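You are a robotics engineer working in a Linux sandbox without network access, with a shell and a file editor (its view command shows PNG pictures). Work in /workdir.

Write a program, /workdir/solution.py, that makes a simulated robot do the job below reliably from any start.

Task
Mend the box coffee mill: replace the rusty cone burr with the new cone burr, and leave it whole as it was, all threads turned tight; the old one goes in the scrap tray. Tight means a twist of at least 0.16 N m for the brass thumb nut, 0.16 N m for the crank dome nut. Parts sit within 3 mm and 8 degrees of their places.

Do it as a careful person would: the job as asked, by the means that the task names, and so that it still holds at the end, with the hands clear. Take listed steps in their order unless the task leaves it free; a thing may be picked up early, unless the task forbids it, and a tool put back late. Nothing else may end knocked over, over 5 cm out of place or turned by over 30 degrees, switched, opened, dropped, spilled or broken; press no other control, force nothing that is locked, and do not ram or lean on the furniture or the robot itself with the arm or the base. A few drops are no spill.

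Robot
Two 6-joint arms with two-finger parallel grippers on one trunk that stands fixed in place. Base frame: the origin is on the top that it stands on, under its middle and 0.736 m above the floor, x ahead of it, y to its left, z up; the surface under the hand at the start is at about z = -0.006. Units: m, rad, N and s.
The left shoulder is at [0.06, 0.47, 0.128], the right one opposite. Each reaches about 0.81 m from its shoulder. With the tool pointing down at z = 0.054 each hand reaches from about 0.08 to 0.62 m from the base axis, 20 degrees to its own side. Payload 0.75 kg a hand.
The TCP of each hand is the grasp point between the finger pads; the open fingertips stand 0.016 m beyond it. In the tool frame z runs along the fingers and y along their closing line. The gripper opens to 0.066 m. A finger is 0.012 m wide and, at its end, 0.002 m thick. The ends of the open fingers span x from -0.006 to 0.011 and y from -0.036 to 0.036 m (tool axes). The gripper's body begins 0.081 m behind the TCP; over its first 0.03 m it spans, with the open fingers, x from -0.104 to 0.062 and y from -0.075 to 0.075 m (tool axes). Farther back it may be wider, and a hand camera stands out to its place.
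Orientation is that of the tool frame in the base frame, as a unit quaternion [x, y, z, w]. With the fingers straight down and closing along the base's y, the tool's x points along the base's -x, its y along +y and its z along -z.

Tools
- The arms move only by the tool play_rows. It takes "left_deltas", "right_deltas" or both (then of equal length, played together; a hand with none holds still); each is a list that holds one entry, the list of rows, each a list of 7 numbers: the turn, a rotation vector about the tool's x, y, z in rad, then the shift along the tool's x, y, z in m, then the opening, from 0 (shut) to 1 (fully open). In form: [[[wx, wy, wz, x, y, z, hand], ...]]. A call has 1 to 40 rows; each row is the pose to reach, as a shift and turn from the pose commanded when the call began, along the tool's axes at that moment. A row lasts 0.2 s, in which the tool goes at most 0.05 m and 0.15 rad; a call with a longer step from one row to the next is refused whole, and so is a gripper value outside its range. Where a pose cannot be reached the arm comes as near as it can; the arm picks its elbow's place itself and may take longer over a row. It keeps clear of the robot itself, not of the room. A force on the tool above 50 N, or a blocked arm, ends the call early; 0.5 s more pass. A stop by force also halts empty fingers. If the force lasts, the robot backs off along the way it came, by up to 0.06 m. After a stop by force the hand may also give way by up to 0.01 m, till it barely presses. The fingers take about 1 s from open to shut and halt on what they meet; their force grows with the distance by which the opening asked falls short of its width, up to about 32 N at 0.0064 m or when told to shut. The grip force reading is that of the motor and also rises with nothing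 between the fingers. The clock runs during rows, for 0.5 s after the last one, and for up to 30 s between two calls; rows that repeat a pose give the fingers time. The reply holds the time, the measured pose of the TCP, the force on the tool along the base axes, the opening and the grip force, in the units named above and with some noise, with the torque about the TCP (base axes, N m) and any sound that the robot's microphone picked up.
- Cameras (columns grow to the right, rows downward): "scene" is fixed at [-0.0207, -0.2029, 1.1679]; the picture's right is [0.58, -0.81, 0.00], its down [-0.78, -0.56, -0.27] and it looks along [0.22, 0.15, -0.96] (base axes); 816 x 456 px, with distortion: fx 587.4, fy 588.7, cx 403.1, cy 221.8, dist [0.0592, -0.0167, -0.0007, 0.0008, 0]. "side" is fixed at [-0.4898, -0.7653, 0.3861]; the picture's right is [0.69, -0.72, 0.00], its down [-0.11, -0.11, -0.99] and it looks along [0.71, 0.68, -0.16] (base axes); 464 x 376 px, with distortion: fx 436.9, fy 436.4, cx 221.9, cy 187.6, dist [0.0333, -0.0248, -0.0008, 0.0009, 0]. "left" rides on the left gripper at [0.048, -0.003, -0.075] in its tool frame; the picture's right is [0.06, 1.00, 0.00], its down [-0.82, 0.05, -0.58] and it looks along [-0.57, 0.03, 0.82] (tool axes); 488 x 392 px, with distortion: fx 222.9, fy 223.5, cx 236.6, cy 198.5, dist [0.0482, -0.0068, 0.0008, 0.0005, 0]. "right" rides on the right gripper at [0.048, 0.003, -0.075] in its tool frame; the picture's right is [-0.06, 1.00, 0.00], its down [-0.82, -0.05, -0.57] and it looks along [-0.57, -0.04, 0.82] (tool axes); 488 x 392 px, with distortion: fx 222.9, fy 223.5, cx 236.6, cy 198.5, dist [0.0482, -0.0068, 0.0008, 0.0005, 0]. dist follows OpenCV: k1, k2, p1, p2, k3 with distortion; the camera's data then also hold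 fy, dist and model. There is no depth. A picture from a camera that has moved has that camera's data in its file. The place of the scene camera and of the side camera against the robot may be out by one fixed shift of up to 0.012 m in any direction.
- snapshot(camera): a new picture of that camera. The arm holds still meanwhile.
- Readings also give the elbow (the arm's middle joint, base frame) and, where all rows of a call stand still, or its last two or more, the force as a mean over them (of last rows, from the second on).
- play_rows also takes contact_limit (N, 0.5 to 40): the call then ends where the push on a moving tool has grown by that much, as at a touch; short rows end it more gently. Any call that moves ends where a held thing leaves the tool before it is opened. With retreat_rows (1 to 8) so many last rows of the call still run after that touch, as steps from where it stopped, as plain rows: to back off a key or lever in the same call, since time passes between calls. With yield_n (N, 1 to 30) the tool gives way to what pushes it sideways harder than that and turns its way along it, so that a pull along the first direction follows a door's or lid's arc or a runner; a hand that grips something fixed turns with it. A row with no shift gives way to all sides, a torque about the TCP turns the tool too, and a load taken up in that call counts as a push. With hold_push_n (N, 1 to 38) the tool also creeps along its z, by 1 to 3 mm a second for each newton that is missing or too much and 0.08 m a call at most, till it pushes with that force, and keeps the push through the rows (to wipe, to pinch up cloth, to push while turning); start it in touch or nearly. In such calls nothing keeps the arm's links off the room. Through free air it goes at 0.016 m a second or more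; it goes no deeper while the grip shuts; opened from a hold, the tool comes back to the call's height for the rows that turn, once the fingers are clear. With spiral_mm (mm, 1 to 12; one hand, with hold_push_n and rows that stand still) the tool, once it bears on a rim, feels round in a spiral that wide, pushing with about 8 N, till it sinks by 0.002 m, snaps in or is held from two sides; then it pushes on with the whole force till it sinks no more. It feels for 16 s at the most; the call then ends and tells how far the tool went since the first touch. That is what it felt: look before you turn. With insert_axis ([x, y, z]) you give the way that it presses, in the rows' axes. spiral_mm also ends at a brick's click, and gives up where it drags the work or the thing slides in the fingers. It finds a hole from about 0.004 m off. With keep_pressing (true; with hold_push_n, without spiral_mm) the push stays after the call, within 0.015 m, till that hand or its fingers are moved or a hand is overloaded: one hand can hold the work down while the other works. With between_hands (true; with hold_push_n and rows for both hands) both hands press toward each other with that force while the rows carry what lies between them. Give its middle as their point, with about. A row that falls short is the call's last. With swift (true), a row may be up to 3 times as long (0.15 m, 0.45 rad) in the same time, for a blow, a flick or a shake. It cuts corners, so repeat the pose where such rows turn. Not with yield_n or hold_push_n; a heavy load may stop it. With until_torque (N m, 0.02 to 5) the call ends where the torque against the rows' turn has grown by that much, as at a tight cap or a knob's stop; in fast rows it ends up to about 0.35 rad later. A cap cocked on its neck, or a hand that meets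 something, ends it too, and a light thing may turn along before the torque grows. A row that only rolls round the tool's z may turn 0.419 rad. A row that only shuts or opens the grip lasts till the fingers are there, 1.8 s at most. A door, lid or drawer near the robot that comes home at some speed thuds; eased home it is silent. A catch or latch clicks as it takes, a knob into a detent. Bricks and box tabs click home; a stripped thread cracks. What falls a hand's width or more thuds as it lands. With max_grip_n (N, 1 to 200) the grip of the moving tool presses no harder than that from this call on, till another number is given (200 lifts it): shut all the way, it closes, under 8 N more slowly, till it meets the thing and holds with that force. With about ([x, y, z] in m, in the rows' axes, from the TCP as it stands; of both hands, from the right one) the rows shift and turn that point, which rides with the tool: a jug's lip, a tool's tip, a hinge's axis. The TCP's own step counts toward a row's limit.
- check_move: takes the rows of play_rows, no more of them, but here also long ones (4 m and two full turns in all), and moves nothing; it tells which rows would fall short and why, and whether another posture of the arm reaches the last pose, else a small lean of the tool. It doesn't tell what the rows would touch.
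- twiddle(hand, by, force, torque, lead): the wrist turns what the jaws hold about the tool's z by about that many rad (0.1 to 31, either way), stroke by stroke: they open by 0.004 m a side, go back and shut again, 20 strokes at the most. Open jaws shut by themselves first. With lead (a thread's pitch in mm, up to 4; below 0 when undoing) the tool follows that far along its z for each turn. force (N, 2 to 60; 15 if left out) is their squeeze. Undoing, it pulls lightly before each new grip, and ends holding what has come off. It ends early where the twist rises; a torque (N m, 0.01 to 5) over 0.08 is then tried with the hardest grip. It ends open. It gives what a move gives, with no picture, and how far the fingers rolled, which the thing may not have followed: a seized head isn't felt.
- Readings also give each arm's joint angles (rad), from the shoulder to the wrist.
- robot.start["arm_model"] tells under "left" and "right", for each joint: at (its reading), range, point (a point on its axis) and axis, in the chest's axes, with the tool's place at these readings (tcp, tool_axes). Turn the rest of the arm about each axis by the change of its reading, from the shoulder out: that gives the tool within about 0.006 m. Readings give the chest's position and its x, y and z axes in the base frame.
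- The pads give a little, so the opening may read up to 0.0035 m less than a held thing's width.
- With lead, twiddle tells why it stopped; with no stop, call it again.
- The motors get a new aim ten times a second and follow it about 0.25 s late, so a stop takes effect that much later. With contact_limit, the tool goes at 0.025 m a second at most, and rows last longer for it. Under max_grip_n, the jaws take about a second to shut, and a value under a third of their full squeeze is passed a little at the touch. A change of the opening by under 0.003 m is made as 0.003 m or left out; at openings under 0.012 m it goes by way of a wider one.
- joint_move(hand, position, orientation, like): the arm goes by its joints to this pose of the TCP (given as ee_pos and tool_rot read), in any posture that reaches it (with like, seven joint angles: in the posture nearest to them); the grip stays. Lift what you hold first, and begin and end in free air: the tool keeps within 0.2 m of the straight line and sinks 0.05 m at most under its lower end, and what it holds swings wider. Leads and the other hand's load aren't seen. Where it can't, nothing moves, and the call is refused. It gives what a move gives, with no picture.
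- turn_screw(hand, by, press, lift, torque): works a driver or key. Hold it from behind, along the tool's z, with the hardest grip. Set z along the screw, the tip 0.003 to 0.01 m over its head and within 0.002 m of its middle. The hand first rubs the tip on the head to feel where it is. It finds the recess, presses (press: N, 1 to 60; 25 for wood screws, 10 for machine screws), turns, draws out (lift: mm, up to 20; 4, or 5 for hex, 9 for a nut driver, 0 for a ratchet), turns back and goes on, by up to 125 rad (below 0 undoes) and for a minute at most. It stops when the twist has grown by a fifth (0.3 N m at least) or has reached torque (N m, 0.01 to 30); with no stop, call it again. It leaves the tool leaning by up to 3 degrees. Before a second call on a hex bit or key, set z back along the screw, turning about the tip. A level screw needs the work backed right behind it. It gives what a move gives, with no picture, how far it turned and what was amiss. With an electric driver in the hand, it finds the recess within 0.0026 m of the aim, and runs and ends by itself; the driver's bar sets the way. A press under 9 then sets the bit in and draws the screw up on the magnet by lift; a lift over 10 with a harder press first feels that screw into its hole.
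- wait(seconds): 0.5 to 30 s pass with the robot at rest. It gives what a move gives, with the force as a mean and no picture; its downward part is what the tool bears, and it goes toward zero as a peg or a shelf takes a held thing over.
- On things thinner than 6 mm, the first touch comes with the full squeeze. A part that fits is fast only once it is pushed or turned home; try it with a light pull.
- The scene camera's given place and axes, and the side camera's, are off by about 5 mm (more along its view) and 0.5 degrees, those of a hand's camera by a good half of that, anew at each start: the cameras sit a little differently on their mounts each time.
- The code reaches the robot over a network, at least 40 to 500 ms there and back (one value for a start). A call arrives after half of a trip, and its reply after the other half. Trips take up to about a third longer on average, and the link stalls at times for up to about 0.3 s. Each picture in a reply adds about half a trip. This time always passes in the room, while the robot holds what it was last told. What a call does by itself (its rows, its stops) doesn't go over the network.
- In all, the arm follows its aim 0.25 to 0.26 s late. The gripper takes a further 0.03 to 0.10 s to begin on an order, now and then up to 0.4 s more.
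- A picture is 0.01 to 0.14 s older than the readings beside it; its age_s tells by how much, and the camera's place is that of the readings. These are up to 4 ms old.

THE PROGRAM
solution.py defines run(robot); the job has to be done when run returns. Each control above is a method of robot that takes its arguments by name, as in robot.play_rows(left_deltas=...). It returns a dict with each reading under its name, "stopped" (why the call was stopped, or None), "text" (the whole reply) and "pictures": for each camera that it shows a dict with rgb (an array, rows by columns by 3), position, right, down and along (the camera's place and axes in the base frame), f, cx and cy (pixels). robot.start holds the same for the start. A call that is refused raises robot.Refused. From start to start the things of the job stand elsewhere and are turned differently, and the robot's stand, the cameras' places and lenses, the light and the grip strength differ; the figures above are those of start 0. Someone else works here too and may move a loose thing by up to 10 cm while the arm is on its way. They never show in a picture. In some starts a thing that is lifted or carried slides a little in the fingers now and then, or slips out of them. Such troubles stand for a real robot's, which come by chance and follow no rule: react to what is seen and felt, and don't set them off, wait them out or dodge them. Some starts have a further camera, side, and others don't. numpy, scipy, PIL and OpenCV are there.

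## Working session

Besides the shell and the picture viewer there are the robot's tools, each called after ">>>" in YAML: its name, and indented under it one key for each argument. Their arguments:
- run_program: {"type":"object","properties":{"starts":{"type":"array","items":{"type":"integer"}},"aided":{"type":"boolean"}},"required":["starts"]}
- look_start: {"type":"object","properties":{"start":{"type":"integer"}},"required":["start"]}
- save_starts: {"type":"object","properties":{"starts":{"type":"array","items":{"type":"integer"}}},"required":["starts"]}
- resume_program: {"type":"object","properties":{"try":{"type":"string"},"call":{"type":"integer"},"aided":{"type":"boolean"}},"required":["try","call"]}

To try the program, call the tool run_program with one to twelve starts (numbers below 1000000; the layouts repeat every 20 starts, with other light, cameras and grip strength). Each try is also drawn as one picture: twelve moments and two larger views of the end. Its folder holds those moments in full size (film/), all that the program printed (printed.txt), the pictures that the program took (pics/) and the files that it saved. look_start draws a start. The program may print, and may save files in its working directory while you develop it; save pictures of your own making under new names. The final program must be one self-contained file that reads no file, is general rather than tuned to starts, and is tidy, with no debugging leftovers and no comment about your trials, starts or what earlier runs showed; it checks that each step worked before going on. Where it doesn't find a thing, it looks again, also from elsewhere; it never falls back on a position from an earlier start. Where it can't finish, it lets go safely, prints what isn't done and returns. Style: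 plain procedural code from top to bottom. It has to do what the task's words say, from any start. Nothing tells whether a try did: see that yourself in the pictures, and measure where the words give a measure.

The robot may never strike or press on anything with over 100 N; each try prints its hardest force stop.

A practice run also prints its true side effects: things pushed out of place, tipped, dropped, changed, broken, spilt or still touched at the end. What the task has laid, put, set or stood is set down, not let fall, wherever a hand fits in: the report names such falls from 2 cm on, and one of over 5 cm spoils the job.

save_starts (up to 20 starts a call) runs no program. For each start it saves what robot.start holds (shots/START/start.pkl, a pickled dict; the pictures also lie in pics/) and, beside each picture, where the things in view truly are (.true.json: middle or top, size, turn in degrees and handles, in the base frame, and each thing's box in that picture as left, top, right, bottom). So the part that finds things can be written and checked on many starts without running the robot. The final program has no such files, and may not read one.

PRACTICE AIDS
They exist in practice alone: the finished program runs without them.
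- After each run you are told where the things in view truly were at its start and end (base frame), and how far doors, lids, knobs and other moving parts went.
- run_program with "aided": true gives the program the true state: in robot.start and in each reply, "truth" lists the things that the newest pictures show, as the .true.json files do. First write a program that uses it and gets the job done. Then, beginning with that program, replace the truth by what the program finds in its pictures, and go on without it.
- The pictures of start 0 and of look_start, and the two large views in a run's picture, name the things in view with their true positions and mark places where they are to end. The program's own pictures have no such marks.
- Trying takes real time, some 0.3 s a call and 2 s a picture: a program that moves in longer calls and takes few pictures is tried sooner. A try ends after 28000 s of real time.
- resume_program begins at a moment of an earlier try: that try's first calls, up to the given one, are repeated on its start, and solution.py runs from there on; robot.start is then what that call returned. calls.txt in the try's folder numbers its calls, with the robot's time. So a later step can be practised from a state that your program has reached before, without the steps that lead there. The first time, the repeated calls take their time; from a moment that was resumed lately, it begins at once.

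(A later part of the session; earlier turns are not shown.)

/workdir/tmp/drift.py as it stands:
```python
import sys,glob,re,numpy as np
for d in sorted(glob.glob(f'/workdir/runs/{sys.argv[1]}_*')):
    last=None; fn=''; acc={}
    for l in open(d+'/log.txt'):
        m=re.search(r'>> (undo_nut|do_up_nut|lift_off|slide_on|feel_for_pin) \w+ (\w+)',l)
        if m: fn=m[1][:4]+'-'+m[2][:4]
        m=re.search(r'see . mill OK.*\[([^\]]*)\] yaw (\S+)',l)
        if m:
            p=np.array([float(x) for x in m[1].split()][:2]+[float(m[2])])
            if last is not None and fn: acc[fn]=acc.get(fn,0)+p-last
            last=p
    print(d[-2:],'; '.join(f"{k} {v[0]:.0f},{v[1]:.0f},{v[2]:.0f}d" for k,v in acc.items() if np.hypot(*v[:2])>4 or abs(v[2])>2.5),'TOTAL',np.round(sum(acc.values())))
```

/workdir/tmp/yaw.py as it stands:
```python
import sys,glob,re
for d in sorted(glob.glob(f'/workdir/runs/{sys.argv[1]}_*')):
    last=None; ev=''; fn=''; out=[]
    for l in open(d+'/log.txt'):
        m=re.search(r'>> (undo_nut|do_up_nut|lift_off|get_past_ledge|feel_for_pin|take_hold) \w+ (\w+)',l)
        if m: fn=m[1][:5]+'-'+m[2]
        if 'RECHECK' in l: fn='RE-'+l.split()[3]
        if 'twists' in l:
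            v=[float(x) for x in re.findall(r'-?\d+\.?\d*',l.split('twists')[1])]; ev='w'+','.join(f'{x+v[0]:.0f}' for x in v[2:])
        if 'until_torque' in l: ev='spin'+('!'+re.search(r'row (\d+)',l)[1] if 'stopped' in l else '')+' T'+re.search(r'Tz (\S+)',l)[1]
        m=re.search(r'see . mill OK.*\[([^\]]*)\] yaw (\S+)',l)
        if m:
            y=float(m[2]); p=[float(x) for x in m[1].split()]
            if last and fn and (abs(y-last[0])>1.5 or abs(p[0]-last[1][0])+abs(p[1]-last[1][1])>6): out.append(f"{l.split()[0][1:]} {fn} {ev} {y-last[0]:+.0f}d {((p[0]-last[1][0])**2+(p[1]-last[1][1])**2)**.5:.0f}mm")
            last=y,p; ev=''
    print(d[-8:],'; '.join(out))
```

>>> run_program:
  starts: [80,81,82,83,84,85,86,87,88,89,90,91]

```text
start 80: the program ran to its end; ended at 1531 s after 699 calls; force stops 0; side effects: none; picture: runs/046_start80/film.png
truly, at the start (base frame, m): new cone burr middle [0.144, -0.113, 0.011], turned 177.0 degrees; ring burr middle [0.165, 0.066, 0.107], turned -86.0 degrees; bean hopper middle [0.165, 0.066, 0.127], turned -41.0 degrees; mill crank middle [0.117, 0.063, 0.19], turned -176.0 degrees; brass thumb nut middle [0.105, 0.118, 0.132], turned 177.0 degrees; brass thumb nut middle [0.225, 0.014, 0.132], turned 116.0 degrees; crank dome nut middle [0.165, 0.066, 0.192], turned -86.0 degrees; rusty cone burr middle [0.165, 0.066, 0.112], turned -86.0 degrees; scrap top [0.229, 0.372, -0.002], turned -74.0 degrees; coffee mill leaflet middle [0.426, -0.227, 0.127], turned -87.0 degrees; scrap tray middle [0.229, 0.372, 0.008], turned -74.0 degrees; burr card middle [0.174, -0.214, -0.004], turned -86.0 degrees; box coffee mill middle [0.165, 0.066, 0.094], turned -86.0 degrees
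truly, at the end (base frame, m): new cone burr middle [0.17, 0.066, 0.112], turned -88.0 degrees; ring burr middle [0.171, 0.066, 0.107], turned -88.0 degrees; bean hopper middle [0.171, 0.066, 0.127], turned -44.0 degrees; mill crank middle [0.364, 0.446, 0.015], turned 120.0 degrees; brass thumb nut middle [0.113, 0.121, 0.13], turned 64.0 degrees; brass thumb nut middle [0.356, -0.011, 0.002], turned -176.0 degrees; crank dome nut middle [0.374, 0.227, 0.004], turned 64.0 degrees; rusty cone burr middle [0.227, 0.372, 0.015], turned -15.0 degrees; scrap top [0.229, 0.372, -0.002], turned -74.0 degrees; scrap tray middle [0.229, 0.372, 0.008], turned -74.0 degrees; coffee mill leaflet middle [0.426, -0.227, 0.127], turned -87.0 degrees; burr card middle [0.174, -0.214, -0.004], turned -86.0 degrees
truly, parts that move: box mill drawer slides from 0 (shut) to 79 (open) mm: 0 at the start, 0 to 0 on the way, 0 at the end
Trouble: the far thumb nut is not where it was expected
Trouble: the far thumb nut is not where it was expected
Trouble: the far thumb nut is not where it was expected
Trouble: the far thumb nut is not where it was expected
Trouble: the far thumb nut is not where it was expected
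Trouble: the far thumb nut is not where it was expected
Not done: fit the far thumb nut; fit the crank; fit the dome nut; take the hands away

start 81: the program ran to its end; ended at 1628 s after 781 calls; force stops 0; side effects: none; picture: runs/046_start81/film.png
truly, at the start (base frame, m): new cone burr middle [0.175, -0.179, 0.014], turned -164.0 degrees; ring burr middle [0.236, -0.037, 0.11], turned -95.0 degrees; bean hopper middle [0.236, -0.037, 0.129], turned -50.0 degrees; mill crank middle [0.188, -0.033, 0.192], turned 175.0 degrees; brass thumb nut middle [0.186, 0.023, 0.135], turned 175.0 degrees; brass thumb nut middle [0.286, -0.098, 0.134], turned -168.0 degrees; crank dome nut middle [0.236, -0.037, 0.194], turned -95.0 degrees; rusty cone burr middle [0.236, -0.037, 0.114], turned -95.0 degrees; scrap top [0.343, 0.215, 0.001], turned -115.0 degrees; box coffee mill middle [0.236, -0.037, 0.096], turned -95.0 degrees; box mill drawer middle [0.221, -0.036, 0.028], slid to 0.0 (shut 0.0, open 0.079); scrap tray middle [0.343, 0.215, 0.011], turned -115.0 degrees; burr card middle [0.2, -0.315, -0.001], turned -95.0 degrees; coffee mill leaflet middle [0.462, -0.353, 0.136], turned -99.0 degrees; water flask middle [0.01, 0.124, 0.04], turned -104.0 degrees
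truly, at the end (base frame, m): new cone burr middle [0.238, -0.042, 0.114], turned 169.0 degrees; ring burr middle [0.239, -0.042, 0.11], turned -101.0 degrees; bean hopper middle [0.238, -0.043, 0.129], turned -57.0 degrees; mill crank middle [0.191, -0.034, 0.192], turned 169.0 degrees; brass thumb nut middle [0.194, 0.023, 0.132], turned -154.0 degrees; brass thumb nut middle [0.282, -0.108, 0.133], turned 113.0 degrees; crank dome nut middle [0.238, -0.043, 0.194], turned 17.0 degrees; rusty cone burr middle [0.35, 0.21, 0.018], turned -39.0 degrees; scrap top [0.343, 0.215, 0.001], turned -115.0 degrees; coffee mill leaflet middle [0.462, -0.353, 0.136], turned -99.0 degrees; burr card middle [0.2, -0.315, -0.001], turned -95.0 degrees; scrap tray middle [0.343, 0.215, 0.011], turned -115.0 degrees
truly, parts that move: box mill drawer slides from 0 (shut) to 79 (open) mm: 0 at the start, 0 to 0 on the way, 0 at the end
The mill is mended.

start 82: the program ran to its end; ended at 1843 s after 814 calls; force stops 0; side effects: none; picture: runs/046_start82/film.png
truly, at the start (base frame, m): new cone burr middle [0.304, -0.19, 0.006], turned 173.0 degrees; ring burr middle [0.21, -0.039, 0.094], turned -91.0 degrees; bean hopper middle [0.21, -0.039, 0.112], turned -46.0 degrees; mill crank middle [0.166, -0.039, 0.17], turned 179.0 degrees; brass thumb nut middle [0.16, 0.013, 0.118], turned -58.0 degrees; brass thumb nut middle [0.261, -0.091, 0.117], turned -76.0 degrees; crank dome nut middle [0.21, -0.039, 0.172], turned -91.0 degrees; rusty cone burr middle [0.21, -0.039, 0.099], turned -91.0 degrees; scrap top [0.239, 0.245, -0.005], turned -112.0 degrees; coffee mill leaflet middle [0.473, -0.223, 0.133], turned -87.0 degrees; box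 coffee mill middle [0.21, -0.039, 0.082], turned -91.0 degrees; box mill drawer middle [0.196, -0.039, 0.019], slid to 0.0 (shut 0.0, open 0.073); scrap tray middle [0.239, 0.245, 0.006], turned -112.0 degrees; burr card middle [0.196, -0.319, -0.007], turned -91.0 degrees; water flask middle [-0.028, 0.105, 0.03], turned -99.0 degrees
truly, at the end (base frame, m): new cone burr middle [0.238, -0.069, 0.099], turned -17.0 degrees; ring burr middle [0.237, -0.07, 0.094], turned -106.0 degrees; bean hopper middle [0.237, -0.07, 0.112], turned -62.0 degrees; mill crank middle [0.196, -0.056, 0.17], turned 162.0 degrees; brass thumb nut middle [0.203, -0.005, 0.115], turned -99.0 degrees; brass thumb nut middle [0.272, -0.133, 0.116], turned 172.0 degrees; crank dome nut middle [0.237, -0.069, 0.172], turned 57.0 degrees; rusty cone burr middle [0.24, 0.244, 0.01], turned -174.0 degrees; scrap top [0.239, 0.245, -0.005], turned -112.0 degrees; burr card middle [0.196, -0.319, -0.007], turned -91.0 degrees; scrap tray middle [0.239, 0.245, 0.006], turned -112.0 degrees; coffee mill leaflet middle [0.473, -0.223, 0.133], turned -87.0 degrees
truly, parts that move: box mill drawer slides from 0 (shut) to 73 (open) mm: 0 at the start, 0 to 0 on the way, 0 at the end
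Trouble: the new burr is not where it was expected
The mill is mended.

start 83: the program ran to its end; ended at 1693 s after 799 calls; force stops 0; side effects: none; picture: runs/046_start83/film.png
truly, at the start (base frame, m): new cone burr middle [0.165, -0.258, 0.014], turned -74.0 degrees; ring burr middle [0.17, 0.059, 0.103], turned -99.0 degrees; bean hopper middle [0.17, 0.059, 0.121], turned -54.0 degrees; mill crank middle [0.125, 0.066, 0.182], turned 171.0 degrees; brass thumb nut middle [0.125, 0.12, 0.125], turned 8.0 degrees; brass thumb nut middle [0.215, -0.002, 0.126], turned 1.0 degrees; crank dome nut middle [0.17, 0.059, 0.184], turned -99.0 degrees; rusty cone burr middle [0.17, 0.059, 0.107], turned -99.0 degrees; scrap top [0.21, 0.238, -0.002], turned -94.0 degrees; scrap tray middle [0.21, 0.238, 0.009], turned -94.0 degrees; box coffee mill middle [0.17, 0.059, 0.09], turned -99.0 degrees; box mill drawer middle [0.156, 0.061, 0.023], slid to 0.0 (shut 0.0, open 0.076); coffee mill leaflet middle [0.416, -0.158, 0.126], turned -97.0 degrees; burr card middle [0.133, -0.225, -0.004], turned -108.0 degrees
truly, at the end (base frame, m): new cone burr middle [0.185, 0.051, 0.107], turned -106.0 degrees; ring burr middle [0.185, 0.051, 0.103], turned -106.0 degrees; bean hopper middle [0.184, 0.051, 0.121], turned -61.0 degrees; mill crank middle [0.14, 0.064, 0.182], turned 164.0 degrees; brass thumb nut middle [0.148, 0.118, 0.124], turned -15.0 degrees; brass thumb nut middle [0.221, -0.015, 0.125], turned -104.0 degrees; crank dome nut middle [0.184, 0.051, 0.184], turned 22.0 degrees; rusty cone burr middle [0.211, 0.238, 0.014], turned -4.0 degrees; scrap top [0.21, 0.238, -0.002], turned -94.0 degrees; scrap tray middle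 [0.21, 0.238, 0.009], turned -94.0 degrees; burr card middle [0.133, -0.224, -0.004], turned -108.0 degrees; coffee mill leaflet middle [0.416, -0.158, 0.126], turned -97.0 degrees
truly, parts that move: box mill drawer slides from 0 (shut) to 76 (open) mm: 0 at the start, 0 to 0 on the way, 0 at the end
Trouble: the near thumb nut is not where it was expected
The mill is mended.

start 84: the program ran to its end; ended at 1477 s after 741 calls; force stops 0; side effects: none; picture: runs/046_start84/film.png
truly, at the start (base frame, m): new cone burr middle [0.472, 0.077, 0.009], turned 8.0 degrees; ring burr middle [0.272, 0.018, 0.103], turned -81.0 degrees; bean hopper middle [0.272, 0.018, 0.122], turned -36.0 degrees; mill crank middle [0.226, 0.011, 0.184], turned -171.0 degrees; brass thumb nut middle [0.21, 0.064, 0.127], turned 110.0 degrees; brass thumb nut middle [0.335, -0.028, 0.127], turned -135.0 degrees; crank dome nut middle [0.272, 0.018, 0.186], turned -81.0 degrees; rusty cone burr middle [0.272, 0.018, 0.108], turned -81.0 degrees; scrap top [0.24, 0.332, -0.004], turned -42.0 degrees; box coffee mill middle [0.272, 0.018, 0.09], turned -81.0 degrees; box mill drawer middle [0.257, 0.016, 0.022], slid to 0.0 (shut 0.0, open 0.077); scrap tray middle [0.24, 0.332, 0.006], turned -42.0 degrees; burr card middle [0.305, -0.26, -0.005], turned -81.0 degrees; water flask middle [0.014, 0.12, 0.031], turned -90.0 degrees
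truly, at the end (base frame, m): new cone burr middle [0.283, 0.01, 0.108], turned 95.0 degrees; ring burr middle [0.284, 0.009, 0.103], turned -85.0 degrees; bean hopper middle [0.283, 0.009, 0.122], turned -40.0 degrees; mill crank middle [0.237, 0.005, 0.184], turned -175.0 degrees; brass thumb nut middle [0.224, 0.059, 0.125], turned 133.0 degrees; brass thumb nut middle [0.343, -0.04, 0.126], turned 180.0 degrees; crank dome nut middle [0.283, 0.01, 0.186], turned 95.0 degrees; rusty cone burr middle [0.241, 0.331, 0.012], turned 18.0 degrees; scrap top [0.24, 0.332, -0.004], turned -42.0 degrees; scrap tray middle [0.24, 0.332, 0.006], turned -42.0 degrees; burr card middle [0.305, -0.26, -0.005], turned -81.0 degrees
truly, parts that move: box mill drawer slides from 0 (shut) to 77 (open) mm: 0 at the start, 0 to 0 on the way, 0 at the end
The mill is mended.

start 85: the program ran to its end; ended at 2033 s after 844 calls; force stops 0; side effects: none; picture: runs/046_start85/film.png
truly, at the start (base frame, m): new cone burr middle [0.252, -0.35, 0.014], turned -110.0 degrees; ring burr middle [0.183, 0.024, 0.101], turned -80.0 degrees; bean hopper middle [0.183, 0.024, 0.119], turned -35.0 degrees; mill crank middle [0.14, 0.016, 0.176], turned -170.0 degrees; brass thumb nut middle [0.124, 0.065, 0.123], turned 139.0 degrees; brass thumb nut middle [0.242, -0.017, 0.123], turned 2.0 degrees; crank dome nut middle [0.183, 0.024, 0.178], turned -80.0 degrees; rusty cone burr middle [0.183, 0.024, 0.106], turned -80.0 degrees; scrap top [0.025, 0.22, 0.004], turned -70.0 degrees; box coffee mill middle [0.183, 0.024, 0.089], turned -80.0 degrees; coffee mill leaflet middle [0.467, -0.196, 0.142], turned -82.0 degrees; box mill drawer middle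 [0.169, 0.021, 0.027], slid to 0.0 (shut 0.0, open 0.071); burr card middle [0.224, -0.253, 0.001], turned -80.0 degrees; scrap tray middle [0.025, 0.22, 0.014], turned -70.0 degrees; water flask middle [-0.078, 0.118, 0.038], turned -88.0 degrees
truly, at the end (base frame, m): new cone burr middle [0.19, 0.023, 0.106], turned -176.0 degrees; ring burr middle [0.189, 0.022, 0.101], turned -76.0 degrees; bean hopper middle [0.19, 0.023, 0.119], turned -41.0 degrees; mill crank middle [0.147, 0.019, 0.176], turned -175.0 degrees; brass thumb nut middle [0.136, 0.07, 0.122], turned -93.0 degrees; brass thumb nut middle [0.244, -0.023, 0.122], turned -137.0 degrees; crank dome nut middle [0.19, 0.024, 0.178], turned -162.0 degrees; rusty cone burr middle [0.027, 0.218, 0.018], turned -144.0 degrees; scrap top [0.025, 0.22, 0.004], turned -70.0 degrees; burr card middle [0.224, -0.253, 0.001], turned -80.0 degrees; coffee mill leaflet middle [0.467, -0.196, 0.142], turned -82.0 degrees; scrap tray middle [0.025, 0.22, 0.014], turned -70.0 degrees
truly, parts that move: box mill drawer slides from 0 (shut) to 71 (open) mm: 0 at the start, 0 to 0.1 on the way, 0.1 at the end
Trouble: the hopper is not where it was expected
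Trouble: the far thumb nut is not where it was expected
The mill is mended.

start 86: the program ran to its end; ended at 1702 s after 842 calls; force stops 0; side effects: none; picture: runs/046_start86/film.png
truly, at the start (base frame, m): new cone burr middle [0.364, 0.114, 0.014], turned -139.0 degrees; ring burr middle [0.176, 0.0, 0.102], turned -81.0 degrees; bean hopper middle [0.176, 0.0, 0.12], turned -36.0 degrees; mill crank middle [0.133, -0.006, 0.178], turned -171.0 degrees; brass thumb nut middle [0.118, 0.043, 0.125], turned -48.0 degrees; brass thumb nut middle [0.234, -0.042, 0.123], turned -81.0 degrees; crank dome nut middle [0.176, 0.0, 0.18], turned -81.0 degrees; rusty cone burr middle [0.176, 0.0, 0.107], turned -81.0 degrees; scrap top [0.233, 0.167, 0.003], turned -90.0 degrees; box coffee mill middle [0.176, 0.0, 0.09], turned -81.0 degrees; scrap tray middle [0.233, 0.167, 0.013], turned -90.0 degrees; box mill drawer middle [0.162, -0.002, 0.027], slid to 0.0 (shut 0.0, open 0.072); coffee mill leaflet middle [0.464, -0.236, 0.134], turned -94.0 degrees; burr card middle [0.209, -0.278, 0.001], turned -81.0 degrees
truly, at the end (base frame, m): new cone burr middle [0.2, -0.002, 0.107], turned 173.0 degrees; ring burr middle [0.2, -0.002, 0.102], turned -96.0 degrees; bean hopper middle [0.199, -0.003, 0.12], turned -52.0 degrees; mill crank middle [0.157, 0.004, 0.178], turned 172.0 degrees; brass thumb nut middle [0.155, 0.056, 0.123], turned -31.0 degrees; brass thumb nut middle [0.244, -0.059, 0.124], turned 39.0 degrees; crank dome nut middle [0.2, -0.002, 0.18], turned 148.0 degrees; rusty cone burr middle [0.235, 0.168, 0.018], turned -16.0 degrees; scrap top [0.233, 0.167, 0.003], turned -90.0 degrees; burr card middle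 [0.209, -0.278, 0.001], turned -81.0 degrees; coffee mill leaflet middle [0.464, -0.236, 0.134], turned -94.0 degrees; scrap tray middle [0.233, 0.167, 0.013], turned -90.0 degrees
truly, parts that move: box mill drawer slides from 0 (shut) to 72 (open) mm: 0 at the start, 0 to 0 on the way, 0 at the end
Trouble: the dome nut has slipped out of the fingers
Trouble: the near thumb nut is not where it was expected
The mill is mended.

start 87: the program ran to its end; ended at 1638 s after 863 calls; force stops 0; side effects: none; picture: runs/046_start87/film.png
truly, at the start (base frame, m): new cone burr middle [0.222, -0.187, 0.011], turned -119.0 degrees; ring burr middle [0.247, -0.001, 0.098], turned -104.0 degrees; bean hopper middle [0.247, -0.001, 0.116], turned -59.0 degrees; mill crank middle [0.204, 0.01, 0.173], turned 166.0 degrees; brass thumb nut middle [0.21, 0.061, 0.121], turned 107.0 degrees; brass thumb nut middle [0.283, -0.063, 0.12], turned 91.0 degrees; crank dome nut middle [0.246, -0.001, 0.175], turned -104.0 degrees; rusty cone burr middle [0.247, -0.001, 0.103], turned -104.0 degrees; scrap top [0.281, 0.23, 0.0], turned -133.0 degrees; box coffee mill middle [0.247, -0.001, 0.086], turned -104.0 degrees; coffee mill leaflet middle [0.412, -0.224, 0.129], turned -104.0 degrees; box mill drawer middle [0.233, 0.003, 0.023], slid to 0.0 (shut 0.0, open 0.072); scrap tray middle [0.281, 0.23, 0.011], turned -133.0 degrees; water flask middle [0.049, 0.195, 0.04], turned -113.0 degrees; burr card middle [0.167, -0.269, -0.002], turned -104.0 degrees
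truly, at the end (base frame, m): new cone burr middle [0.262, -0.015, 0.103], turned -28.0 degrees; ring burr middle [0.26, -0.014, 0.098], turned -117.0 degrees; bean hopper middle [0.261, -0.015, 0.116], turned -73.0 degrees; mill crank middle [0.223, 0.006, 0.173], turned 151.0 degrees; brass thumb nut middle [0.24, 0.054, 0.119], turned -40.0 degrees; brass thumb nut middle [0.283, -0.083, 0.119], turned 170.0 degrees; crank dome nut middle [0.261, -0.015, 0.175], turned 52.0 degrees; rusty cone burr middle [0.282, 0.229, 0.015], turned 1.0 degrees; scrap top [0.281, 0.23, 0.0], turned -133.0 degrees; burr card middle [0.167, -0.269, -0.002], turned -104.0 degrees; coffee mill leaflet middle [0.412, -0.224, 0.129], turned -104.0 degrees; scrap tray middle [0.281, 0.23, 0.011], turned -133.0 degrees; water flask middle [0.049, 0.195, 0.04], turned -113.0 degrees
truly, parts that move: box mill drawer slides from 0 (shut) to 72 (open) mm: 0 at the start, 0 to 0 on the way, 0 at the end
Trouble: the crank is not where it was expected
The mill is mended.

start 88: the program ran to its end; ended at 1624 s after 767 calls; force stops 0; side effects: none; picture: runs/046_start88/film.png
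truly, at the start (base frame, m): new cone burr middle [0.127, -0.27, 0.013], turned -134.0 degrees; ring burr middle [0.16, -0.045, 0.105], turned -60.0 degrees; bean hopper middle [0.161, -0.045, 0.124], turned -15.0 degrees; mill crank middle [0.121, -0.068, 0.185], turned -150.0 degrees; brass thumb nut middle [0.087, -0.025, 0.129], turned 118.0 degrees; brass thumb nut middle [0.234, -0.064, 0.128], turned -60.0 degrees; crank dome nut middle [0.16, -0.045, 0.187], turned -60.0 degrees; rusty cone burr middle [0.16, -0.045, 0.11], turned -60.0 degrees; scrap top [0.134, 0.172, 0.001], turned -45.0 degrees; coffee mill leaflet middle [0.455, -0.128, 0.133], turned -58.0 degrees; burr card middle [0.292, -0.292, -0.001], turned -60.0 degrees; box coffee mill middle [0.16, -0.045, 0.093], turned -60.0 degrees; box mill drawer middle [0.148, -0.052, 0.026], slid to 0.0 (shut 0.0, open 0.076)
truly, at the end (base frame, m): new cone burr middle [0.162, -0.051, 0.11], turned -68.0 degrees; ring burr middle [0.161, -0.052, 0.105], turned -68.0 degrees; bean hopper middle [0.163, -0.051, 0.124], turned -23.0 degrees; mill crank middle [0.12, -0.068, 0.185], turned -158.0 degrees; brass thumb nut middle [0.093, -0.021, 0.127], turned -74.0 degrees; brass thumb nut middle [0.232, -0.081, 0.128], turned 166.0 degrees; crank dome nut middle [0.162, -0.051, 0.187], turned -153.0 degrees; rusty cone burr middle [0.137, 0.17, 0.017], turned 16.0 degrees; scrap top [0.134, 0.171, 0.001], turned -45.0 degrees; burr card middle [0.292, -0.292, -0.001], turned -60.0 degrees; scrap tray middle [0.134, 0.171, 0.011], turned -45.0 degrees; coffee mill leaflet middle [0.455, -0.128, 0.133], turned -58.0 degrees
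truly, parts that move: box mill drawer slides from 0 (shut) to 76 (open) mm: 0 at the start, 0 to 0 on the way, 0 at the end
The mill is mended.

start 89: the program ran to its end; ended at 2093 s after 944 calls; force stops 0; side effects: none; picture: runs/046_start89/film.png
truly, at the start (base frame, m): new cone burr middle [0.314, -0.19, 0.008], turned 159.0 degrees; ring burr middle [0.187, -0.073, 0.099], turned -53.0 degrees; bean hopper middle [0.187, -0.073, 0.118], turned -8.0 degrees; mill crank middle [0.15, -0.1, 0.178], turned -143.0 degrees; brass thumb nut middle [0.113, -0.062, 0.121], turned -53.0 degrees; brass thumb nut middle [0.261, -0.083, 0.121], turned -53.0 degrees; crank dome nut middle [0.187, -0.073, 0.179], turned -53.0 degrees; rusty cone burr middle [0.187, -0.073, 0.104], turned -53.0 degrees; scrap top [0.054, 0.19, -0.004], turned -76.0 degrees; box coffee mill middle [0.187, -0.073, 0.087], turned -53.0 degrees; box mill drawer middle [0.175, -0.082, 0.021], slid to 0.0 (shut 0.0, open 0.075); burr card middle [0.347, -0.303, -0.006], turned -53.0 degrees; coffee mill leaflet middle [0.565, -0.075, 0.115], turned -55.0 degrees
truly, at the end (base frame, m): new cone burr middle [0.18, -0.065, 0.104], turned -145.0 degrees; ring burr middle [0.18, -0.066, 0.099], turned -54.0 degrees; bean hopper middle [0.18, -0.066, 0.117], turned -10.0 degrees; mill crank middle [0.143, -0.092, 0.178], turned -145.0 degrees; brass thumb nut middle [0.106, -0.053, 0.121], turned 78.0 degrees; brass thumb nut middle [0.253, -0.078, 0.121], turned 162.0 degrees; crank dome nut middle [0.18, -0.065, 0.179], turned -2.0 degrees; rusty cone burr middle [0.056, 0.188, 0.012], turned -3.0 degrees; scrap top [0.054, 0.19, -0.004], turned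 -76.0 degrees; burr card middle [0.347, -0.303, -0.006], turned -53.0 degrees; scrap tray middle [0.054, 0.19, 0.006], turned -76.0 degrees
truly, parts that move: box mill drawer slides from 0 (shut) to 75 (open) mm: 0 at the start, 0 to 0 on the way, 0 at the end
Trouble: the crank does not go on
Trouble: the crank has slipped out of the fingers
Trouble: the crank is not where it was expected
The mill is mended.

start 90: the program ran to its end; ended at 2415 s after 962 calls; force stops 0; side effects: none; picture: runs/046_start90/film.png
truly, at the start (base frame, m): new cone burr middle [0.298, -0.03, 0.011], turned -125.0 degrees; ring burr middle [0.158, -0.002, 0.103], turned -77.0 degrees; bean hopper middle [0.158, -0.002, 0.121], turned -32.0 degrees; mill crank middle [0.113, -0.012, 0.181], turned -167.0 degrees; brass thumb nut middle [0.094, 0.038, 0.125], turned -77.0 degrees; brass thumb nut middle [0.221, -0.041, 0.125], turned -106.0 degrees; crank dome nut middle [0.158, -0.002, 0.183], turned -77.0 degrees; rusty cone burr middle [0.158, -0.002, 0.107], turned -77.0 degrees; scrap top [0.091, 0.218, -0.001], turned -79.0 degrees; box coffee mill middle [0.158, -0.002, 0.09], turned -77.0 degrees; box mill drawer middle [0.143, -0.005, 0.024], slid to 0.0 (shut 0.0, open 0.075); coffee mill leaflet middle [0.425, -0.276, 0.127], turned -88.0 degrees; scrap tray middle [0.091, 0.218, 0.01], turned -79.0 degrees; burr card middle [0.211, -0.277, -0.003], turned -77.0 degrees
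truly, at the end (base frame, m): new cone burr middle [0.18, -0.006, 0.107], turned -177.0 degrees; ring burr middle [0.18, -0.006, 0.102], turned -93.0 degrees; bean hopper middle [0.18, -0.006, 0.121], turned -42.0 degrees; mill crank middle [0.135, -0.008, 0.181], turned -178.0 degrees; brass thumb nut middle [0.124, 0.045, 0.124], turned -15.0 degrees; brass thumb nut middle [0.235, -0.056, 0.125], turned 162.0 degrees; crank dome nut middle [0.18, -0.005, 0.183], turned 115.0 degrees; rusty cone burr middle [0.09, 0.218, 0.015], turned -155.0 degrees; scrap top [0.091, 0.218, -0.001], turned -79.0 degrees; coffee mill leaflet middle [0.425, -0.276, 0.127], turned -88.0 degrees; burr card middle [0.211, -0.278, -0.003], turned -76.0 degrees; scrap tray middle [0.091, 0.218, 0.01], turned -79.0 degrees
truly, parts that move: box mill drawer slides from 0 (shut) to 75 (open) mm: 0 at the start, 0 to 0 on the way, 0 at the end
Trouble: the rusty burr sticks on the mill
Trouble: the left hand does not get to its place
Trouble: the ring burr has slipped out of the fingers
The mill is mended.

start 91: the program ran to its end; ended at 1620 s after 795 calls; force stops 0; side effects: none; picture: runs/046_start91/film.png
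truly, at the start (base frame, m): new cone burr middle [0.173, -0.213, 0.011], turned 135.0 degrees; ring burr middle [0.207, -0.002, 0.107], turned -82.0 degrees; bean hopper middle [0.207, -0.002, 0.126], turned -37.0 degrees; mill crank middle [0.16, -0.009, 0.189], turned -172.0 degrees; brass thumb nut middle [0.144, 0.045, 0.132], turned 11.0 degrees; brass thumb nut middle [0.27, -0.049, 0.13], turned -82.0 degrees; crank dome nut middle [0.207, -0.002, 0.191], turned -82.0 degrees; rusty cone burr middle [0.207, -0.002, 0.112], turned -82.0 degrees; scrap top [0.162, 0.254, -0.001], turned -96.0 degrees; box coffee mill middle [0.207, -0.002, 0.094], turned -82.0 degrees; box mill drawer middle [0.192, -0.004, 0.025], slid to 0.0 (shut 0.0, open 0.078); scrap tray middle [0.162, 0.254, 0.01], turned -96.0 degrees; coffee mill leaflet middle [0.507, -0.26, 0.138], turned -71.0 degrees; burr card middle [0.238, -0.28, -0.003], turned -82.0 degrees
truly, at the end (base frame, m): new cone burr middle [0.197, 0.002, 0.112], turned -85.0 degrees; ring burr middle [0.196, 0.002, 0.107], turned -80.0 degrees; bean hopper middle [0.197, 0.002, 0.126], turned -39.0 degrees; mill crank middle [0.15, -0.002, 0.189], turned -174.0 degrees; brass thumb nut middle [0.136, 0.051, 0.129], turned -95.0 degrees; brass thumb nut middle [0.259, -0.046, 0.13], turned 30.0 degrees; crank dome nut middle [0.197, 0.003, 0.191], turned 53.0 degrees; rusty cone burr middle [0.163, 0.253, 0.016], turned -36.0 degrees; scrap top [0.162, 0.254, -0.001], turned -96.0 degrees; burr card middle [0.238, -0.28, -0.003], turned -82.0 degrees; scrap tray middle [0.162, 0.254, 0.01], turned -96.0 degrees; coffee mill leaflet middle [0.507, -0.26, 0.138], turned -71.0 degrees
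truly, parts that move: box mill drawer slides from 0 (shut) to 78 (open) mm: 0 at the start, 0 to 0 on the way, 0 at the end
The mill is mended.
```

```bash
cd /workdir; python3 tmp/drift.py 046 | cut -c1-250; python3 tmp/yaw.py 046; n=$(grep -n TROUBLE runs/046_start80/log.txt | head -1 | cut -d: -f1); sed -n "$((n-14)),$((n+62))p" runs/046_start80/log.txt | grep -v "play_rows" | cut -c1-200
```

```text
80  TOTAL [ 7.  0. -2.]
81 do_u-near 1,-5,-0d; do_u-dome 4,-2,-3d TOTAL [ 2. -4. -6.]
82 undo-far 8,-15,4d; do_u-near -5,8,-5d; do_u-far 11,-4,-2d; do_u-dome 12,-20,-15d TOTAL [ 30. -30. -16.]
83 slid-new 0,5,1d; feel-near -2,4,-2d; do_u-near 5,-10,3d; do_u-far 2,-3,-5d; do_u-dome 0,-3,-3d TOTAL [13. -6. -7.]
84 do_u-far 5,-2,1d TOTAL [11. -8. -4.]
85 do_u-far 2,4,-0d; do_u-dome 3,-1,-7d TOTAL [ 7. -0. -6.]
86 undo-far 6,-4,0d; do_u-near 3,-1,-3d; feel-far 4,2,-4d; do_u-dome 1,-2,-7d TOTAL [ 22.  -2. -15.]
87 lift-cran 4,-1,1d; do_u-far -3,6,-1d; feel-dome 9,-8,-0d; do_u-dome 3,-8,-9d TOTAL [ 16. -14. -13.]
88 undo-far 11,-9,4d; do_u-near -3,6,-4d; do_u-dome -6,-2,-6d TOTAL [ 2. -6. -8.]
89 undo-dome -0,4,1d; undo-far 3,-6,0d; lift-hopp -1,-4,-3d; do_u-near -8,-2,-4d; do_u-far -3,4,2d; feel-cran -8,-2,1d; feel-dome -2,-2,5d; do_u-dome 8,10,-5d TOTAL [-8.  6. -2.]
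90 feel-far 3,2,-3d; do_u-far 10,2,-1d; feel-dome 2,2,3d; do_u-dome 3,-9,-3d TOTAL [ 24.  -6. -10.]
91 do_u-near -10,2,-1d; do_u-far 2,4,2d; do_u-dome -4,3,-3d TOTAL [-12.   5.  -2.]
_start80 
_start81 540 feel_-near  -2d 2mm
_start82 248 undo_-far  +2d 3mm; 268 undo_-far  +2d 2mm; 270 undo_-far  +2d 5mm; 766 do_up-dome spin T0.03 -2d 2mm; 769 do_up-dome spin T0.01 -2d 2mm; 773 do_up-dome spin T-0.04 -2d 3mm; 780 do_up-dome spin T-0.01 -3d 4mm; 790 do_up-dome spin T0.01 -2d 3mm
_start83 738 feel_-dome  +2d 2mm
_start84 585 feel_-far  -2d 4mm
_start85 827 do_up-dome spin T0.0 -3d 3mm; 832 do_up-dome spin!4 T-0.15 -3d 1mm
_start86 326 lift_-hopper  +2d 2mm; 679 feel_-far  -4d 4mm
_start87 768 feel_-crank  -3d 2mm; 798 feel_-dome  -1d 13mm; 835 do_up-dome spin T0.0 -2d 2mm; 840 do_up-dome spin T0.02 -3d 3mm; 861 do_up-dome w19,16,18,25,36,36 -2d 1mm
_start88 734 do_up-dome spin T0.0 -2d 2mm
_start89 288 lift_-hopper  -3d 2mm; 761 feel_-crank  +0d 7mm; 895 feel_-dome  +5d 1mm; 931 do_up-dome spin!14 T-0.18 -3d 1mm
_start90 708 feel_-near  -2d 2mm; 771 feel_-far  -3d 4mm; 910 feel_-dome  +3d 3mm; 947 do_up-dome spin!24 T-0.05 -2d 0mm
_start91 778 do_up-dome spin T0.02 -2d 3mm
[598 1193s] see r far thumb nut OK  0.57 chi 2.2  rel -15.2d [0.4 0.3 7.4] tilt 1.0  
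[598 1193s] >> do_up_nut right far thumb nut
[600 1196s] see r mill OK  0.50 chi 1.6  [169.3  64.   -3.6] yaw 1.8 lean [0. 0.] s 1.058 
[600 1196s] see r far thumb nut OK  0.54 chi 0.8  rel 135.2d [-0.   0.   7.5] tilt 0.0  
[608 1213s] see r mill OK  0.61 chi 2.5  [169.7  64.4  -3.6] yaw 1.9 lean [0. 0.] s 1.058 
[608 1213s] see r far thumb nut NO  0.01 chi 0.5  rel 135.2d [-0.   0.   7.6] tilt 0.0  
[608 1213s] TROUBLE the far thumb nut is not where it was expected ['attempt', 'screw_on', 'do_up_nut', 'spin_nut', 'look']
[608 1213s] >> recover far thumb nut
[608 1213s] >> clear_hands
[611 1224s] >> find_again mill
[613 1230s] see l mill OK  0.65 chi 0.7  [168.9  64.8  -3.6] yaw 1.5 lean [0. 0.] s 1.058 
[613 1230s] >> find_again far thumb nut
[615 1233s] see l mill OK  0.75 chi 1.4  [169.2  64.8  -3.6] yaw 1.6 lean [0. 0.] s 1.058 
[615 1233s] see l far thumb nut NO  0.06 chi 0.9  rel 135.2d [-0.  0.  6.] tilt 0.0  
[617 1239s] see l mill OK  0.73 chi 0.7  [169.2  64.6  -3.6] yaw 1.6 lean [0. 0.] s 1.058 
[617 1239s] see l far thumb nut NO  0.02 chi 0.2  rel 135.2d [-0.  0.  6.] tilt 0.0  
[620 1250s] see r mill OK  0.61 chi 0.7  [169.3  64.7  -3.6] yaw 1.7 lean [0. 0.] s 1.058 
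[620 1250s] see r far thumb nut NO  0.03 chi 0.3  rel 135.2d [-0.   0.   7.6] tilt 0.0  
[620 1250s] >> find far thumb nut
[620 1250s] >> confirm far thumb nut
[622 1254s] see r far thumb nut OK  0.50 chi 0.1  [355.5 -12.6  -3.6] yaw 0.0 lean [0. 0.]  
[625 1268s] lies [355.3 -12.   -3.5] yaw 0.0 lean [0. 0.] 1.44 view -80 30 []
[627 1274s] lies [355.6 -12.3  -3.6] yaw 0.0 lean [0. 0.] 2.22 view -100 30 []
[627 1274s] see l far thumb nut OK  0.46 chi 0.8  [356.  -11.8  -2.2] yaw 0.0 lean [0. 0.]  
[627 1274s] >> screw_on far thumb nut
[627 1274s] >> put_aside far thumb nut
[629 1281s] plan far thumb nut mill left cost 74.4 other 87.5 heading 150 lean 0 (array([ 1. ,  0.9,  0.9, -0. ,  1.4, -2.6]), np.float64(0.0))
[632 1294s] see l far thumb nut NO  0.17 chi 0.6  [356.  -11.8  -2.2] yaw 0.0 lean [0. 0.]  
[632 1294s] TROUBLE the far thumb nut is not where it was expected ['attempt', 'screw_on', 'pick_up', 'reach_for', 'look']
[632 1294s] >> recover far thumb nut
[632 1294s] >> clear_hands
[635 1307s] >> find_again mill
[637 1312s] see l mill OK  0.72 chi 1.0  [169.6  64.8  -3.6] yaw 1.6 lean [0. 0.] s 1.057 
[637 1312s] >> find_again far thumb nut
[637 1312s] >> find far thumb nut
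[637 1312s] >> confirm far thumb nut
[639 1316s] see l far thumb nut OK  0.59 chi 0.1  [355.6 -12.7  -3.7] yaw 0.0 lean [0. 0.]  
[641 1322s] lies [355.9 -12.3  -3.5] yaw 0.0 lean [0. 0.] 1.78 view -60 30 []
[643 1330s] lies [355.5 -12.2  -3.6] yaw 0.0 lean [0. 0.] 2.82 view -100 30 []
[643 1330s] see l far thumb nut OK  0.53 chi 0.8  [355.8 -11.8  -2.3] yaw 0.0 lean [0. 0.]  
[643 1330s] >> screw_on far thumb nut
[643 1330s] >> put_aside far thumb nut
[645 1337s] plan far thumb nut mill right cost 87.0 other 91.0 heading 135 lean 0 (array([ 1. ,  0.8,  1. , -0. ,  1.3, -1.4]), np.float64(0.0))
[647 1346s] see r far thumb nut NO  0.00 chi 0.2  [355.8 -11.8  -2.3] yaw 0.0 lean [0. 0.]  
[647 1346s] TROUBLE the far thumb nut is not where it was expected ['attempt', 'screw_on', 'pick_up', 'reach_for', 'look']
[647 1346s] >> recover far thumb nut
[647 1346s] >> clear_hands
```

```bash
cd /workdir; awk -F'[ []' '$2>=575 && $2<=608' runs/046_start80/log.txt | cut -c1-215; grep -E "plan far|NO " runs/046_start80/log.txt | tail -9 | cut -c1-150; cd runs/046_start80/ov; python3 - <<'E'
import cv2,glob,numpy as np
fs=[glob.glob(f'{n:04d}_*')[0] for n in (598,600,608,632,647,639)]
ims=[cv2.resize(cv2.imread(f),(650,522)) for f in fs]
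cv2.imwrite('/workdir/tmp/m.jpg',np.vstack([np.hstack(ims[:3]),np.hstack(ims[3:])]))
E
```

```text
[575 1145s]   . play_rows l 2 [0. 0. 0. 0. 0. 0.]  p [114.  110.1 145.3] F [0.5, -1.3, -2.0] Tz 0.0 w 0.0344 q6 0.621 
[576 1145s] see l mill OK  0.50 chi 1.6  [168.3  59.6  -3.6] yaw 2.0 lean [0. 0.] s 1.058 
[576 1145s] see l near thumb nut OK  0.61 chi 1.8  rel -44.5d [ 0.  -0.  -0.8] tilt 0.0  
[576 1145s] >> screw_on far thumb nut
[576 1145s] >> put_aside far thumb nut
[577 1151s]   . play_rows l 22 [  -3.4    4.4  -50.1  162.4  328.8 -163.7]  p [250.  447.8 319.6] F [4.7, -2.6, 6.8] Tz -0.01 w 0.0344 q6 0.162 
[578 1151s] plan far thumb nut mill right cost 10.6 other 19.8 heading 150 lean 0 (array([ 1.7,  0.1,  2.2, -0. ,  0.8, -0.9]), np.float64(0.0))
[579 1159s]   . play_rows r 34 [  -2.    -0.6 -151.   243.2  272.4  220.4]  p [  12.2 -165.7   98.2] F [-0.2, 1.5, 3.4] Tz -0.02 w 0.0342 q6 -0.88 
[580 1159s] see r far thumb nut OK  0.41 chi 1.2  [  16.3 -169.3   -4.4] yaw -0.1 lean [-0.  0.]  
[581 1161s]   . play_rows r 2 [ 0.2  0.8  1.   6.1 -1.  46.5]  p [  14.8 -167.5   51.6] F [-0.2, 1.5, 3.5] Tz -0.01 w 0.0342 q6 -0.86 
[582 1161s] see r far thumb nut OK  0.55 chi 0.6  [  16.2 -168.8   -4.4] yaw -0.1 lean [-0.  0.]  
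[583 1162s]   . play_rows r 1 [ 0.  -0.4 -0.3  0.  -0.4 20.2]  p [  16.5 -166.9   32.1] F [-0.3, 1.1, 3.1] Tz 0.03 w 0.0342 q6 -0.867 
[584 1163s]   . play_rows r 3 [ 0.1  0.  -0.3 -1.7  1.7 15.7]  p [  15.3 -167.3   15.9] F [1.3, 0.9, 3.1] Tz -0.04 w 0.0342 q6 -0.869 
[585 1163s] see r far thumb nut OK  0.68 chi 0.5  [  15.9 -168.7   -4.3] yaw -0.1 lean [-0.  0.]  
[585 1163s] >> take_hold right far thumb nut
[586 1164s]   . play_rows r 1 [ 0.5 -0.4  0.1 -1.3 -2.6 -3.9]  p [  15.  -167.4   15.3] F [-0.5, 2.6, 0.4] Tz -0.02 w 0.0342 q6 -0.873 
[587 1165s]   . play_rows r 2 [0. 0. 0. 0. 0. 0.]  p [  15.  -167.4   15.3] F [-0.5, 3.2, 0.9] Tz 0.01 w 0.0244 q6 -0.873 
[588 1165s] see r far thumb nut OK  0.70 chi 0.6  [  15.8 -168.9   -4.2] yaw -0.2 lean [-0.2  0.5]  
[589 1171s]   . play_rows r 24 [   1.5   -0.4   13.2   91.2 -259.3 -173.4]  p [227.9   8.1 177.5] F [5.0, 18.0, 2.5] Tz -0.03 w 0.0244 q6 -1.134 
[590 1171s] see r mill OK  0.48 chi 1.4  [167.9  60.8  -3.6] yaw 2.1 lean [0. 0.] s 1.058 
[590 1171s] see r far thumb nut OK  0.57 chi 0.9  rel -15.4d [ 1.8 -2.1 33.6] tilt 0.7  
[590 1171s] >> feel_for_pin right far thumb nut -0.2617993877991507
[591 1172s]   . play_rows r 3 [ 0.7 -0.1 -0.6 -4.2  1.  17.2]  p [227.    9.8 160. ] F [4.9, 16.4, 2.1] Tz 0.01 w 0.0244 q6 -1.134 
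[592 1172s] see r mill OK  0.45 chi 0.7  [167.8  61.3  -3.6] yaw 2.4 lean [0. 0.] s 1.058 
[592 1172s] see r far thumb nut OK  0.65 chi 0.5  rel -15.4d [ 1.3 -0.4 16.1] tilt 0.3  
[593 1174s]   . play_rows r 1 [-0.8 -0.2 -0.4 -0.9 -0.4  4.8]  p [225.1   9.6 156.3] F [5.3, 15.9, 1.9] Tz -0.04 w 0.0244 q6 -1.138 
[594 1174s] see r mill OK  0.47 chi 0.7  [167.8  61.7  -3.6] yaw 2.4 lean [0. 0.] s 1.058 
[594 1174s] see r far thumb nut OK  0.60 chi 0.4  rel -15.2d [-0.3 -0.7 12.5] tilt 0.1  
[595 1175s]   . play_rows r 1 [ 0.   0.2 -0.2  0.  -1.6  3.8]  p [225.5   9.9 156.8] F [-3.1, -7.4, -4.3] Tz -0.04 w 0.0244 q6 -1.143 
[596 1175s] see r mill OK  0.46 chi 0.5  [167.6  61.6  -3.6] yaw 2.3 lean [0. 0.] s 1.058 
[596 1175s] see r far thumb nut OK  0.60 chi 0.3  rel -14.9d [-0.2 -0.5 13.1] tilt 0.1  
[597 1193s]   . play_rows r 2 [0. 0. 0. 0. 0. 0.] {'spiral_mm': 3, 'hold_push_n': 4, 'insert_axis': [0.018645128268355207, 0.004848010727568185, 0.99981441077024]} p [226.3  12.6 151. ] F [2.5, 0.3, 16.0] Tz 0.06 w 
[598 1193s] see r mill OK  0.51 chi 3.5  [169.   63.6  -3.7] yaw 1.9 lean [0. 0.] s 1.058 
[598 1193s] see r far thumb nut OK  0.57 chi 2.2  rel -15.2d [0.4 0.3 7.4] tilt 1.0  
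[598 1193s] >> do_up_nut right far thumb nut
[599 1196s]   . play_rows r 2 [0. 0. 0. 0. 0. 0.]  p [226.4  12.1 150.9] F [-1.8, -6.0, -1.6] Tz -0.01 w 0.0344 q6 -1.127 
[600 1196s] see r mill OK  0.50 chi 1.6  [169.3  64.   -3.6] yaw 1.8 lean [0. 0.] s 1.058 
[600 1196s] see r far thumb nut OK  0.54 chi 0.8  rel 135.2d [-0.   0.   7.5] tilt 0.0  
[601 1198s]   . play_rows r 6 [ -0.1  -0.1 -45.8  -0.8  -1.    2. ]  p [223.8  16.2 140.9] F [1.0, -3.1, 1.3] Tz -0.05 w 0.0344 q6 -1.925 
[602 1199s]   . play_rows r 1 [ -1.9   0.3   0.6   4.6   3.7 -21.6]  p [223.   14.5 153.1] F [-2.0, -8.1, -3.9] Tz 0.01 w 0.0344 q6 -1.93 
[603 1200s]   . play_rows r 2 [1.3 0.2 1.1 2.7 3.6 1.1]  p [228.4  12.9 148.4] F [4.4, 16.2, 2.6] Tz 0.04 w 0.0344 q6 -1.927 
[604 1201s]   . play_rows r 1 [-1.9 -1.2 -0.2 -3.2 -0.4 14.5]  p [225.2  11.8 144.4] F [0.6, 0.4, 1.7] Tz 0.03 w 0.0344 q6 -1.927 
[605 1201s]   . play_rows r 1 [ 1.2  1.2  0.   3.1 -1.3 -7.1]  p [226.9  10.8 144.4] F [-1.9, -6.7, -3.1] Tz 0.0 w 0.0344 q6 -1.927 
[606 1202s]   . play_rows r 1 [ 0.4 -0.3  0.  -1.2 -1.4  0.4]  p [227.6  13.6 144.4] F [2.3, 8.1, 2.8] Tz 0.01 w 0.0344 q6 -1.927 
[607 1213s]   . play_rows r 30 [0. 0. 0. 0. 0. 0.] {'until_torque': 0.08} p [227.2  14.4 146.7] F [2.0, 5.6, 0.8] Tz 0.0 w 0.0336 q6 -1.915 !{'heard': 'thud'}
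[608 1213s] see r mill OK  0.61 chi 2.5  [169.7  64.4  -3.6] yaw 1.9 lean [0. 0.] s 1.058 
[608 1213s] see r far thumb nut NO  0.01 chi 0.5  rel 135.2d [-0.   0.   7.6] tilt 0.0  
[608 1213s] TROUBLE the far thumb nut is not where it was expected ['attempt', 'screw_on', 'do_up_nut', 'spin_nut', 'look']
[608 1213s] >> recover far thumb nut
[608 1213s] >> clear_hands
[632 1294s] see l far thumb nut NO  0.17 chi 0.6  [356.  -11.8  -2.2] yaw 0.0 lean [0. 0.]  
[645 1337s] plan far thumb nut mill right cost 87.0 other 91.0 heading 135 lean 0 (array([ 1. ,  0.8,  1. , -0. ,  1.3, -1.4]), np.float64(0.0))
[647 1346s] see r far thumb nut NO  0.00 chi 0.2  [355.8 -11.8  -2.3] yaw 0.0 lean [0. 0.]  
[659 1390s] plan far thumb nut mill left cost 90.0 other 105.4 heading 150 lean 0 (array([ 1. ,  0.9,  0.9, -0. ,  1.4, -2.6]), np.float64(0.0))
[662 1403s] see l far thumb nut NO  0.18 chi 0.5  [355.3 -11.6  -2.7] yaw 0.0 lean [0. 0.]  
[675 1447s] plan far thumb nut mill right cost 102.7 other 108.6 heading 135 lean 0 (array([ 1. ,  0.8,  1. , -0. ,  1.3, -1.4]), np.float64(0.0))
[677 1456s] see r far thumb nut NO  0.00 chi 0.3  [355.9 -12.1  -3. ] yaw 0.0 lean [0. 0.]  
[689 1500s] plan far thumb nut mill left cost 111.1 other 128.7 heading 150 lean 0 (array([ 1. ,  0.9,  0.9, -0. ,  1.4, -2.6]), np.float64(0.0))
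[692 1513s] see l far thumb nut NO  0.02 chi 0.3  [355.6 -12.3  -3.1] yaw 0.0 lean [0. 0.]  
```

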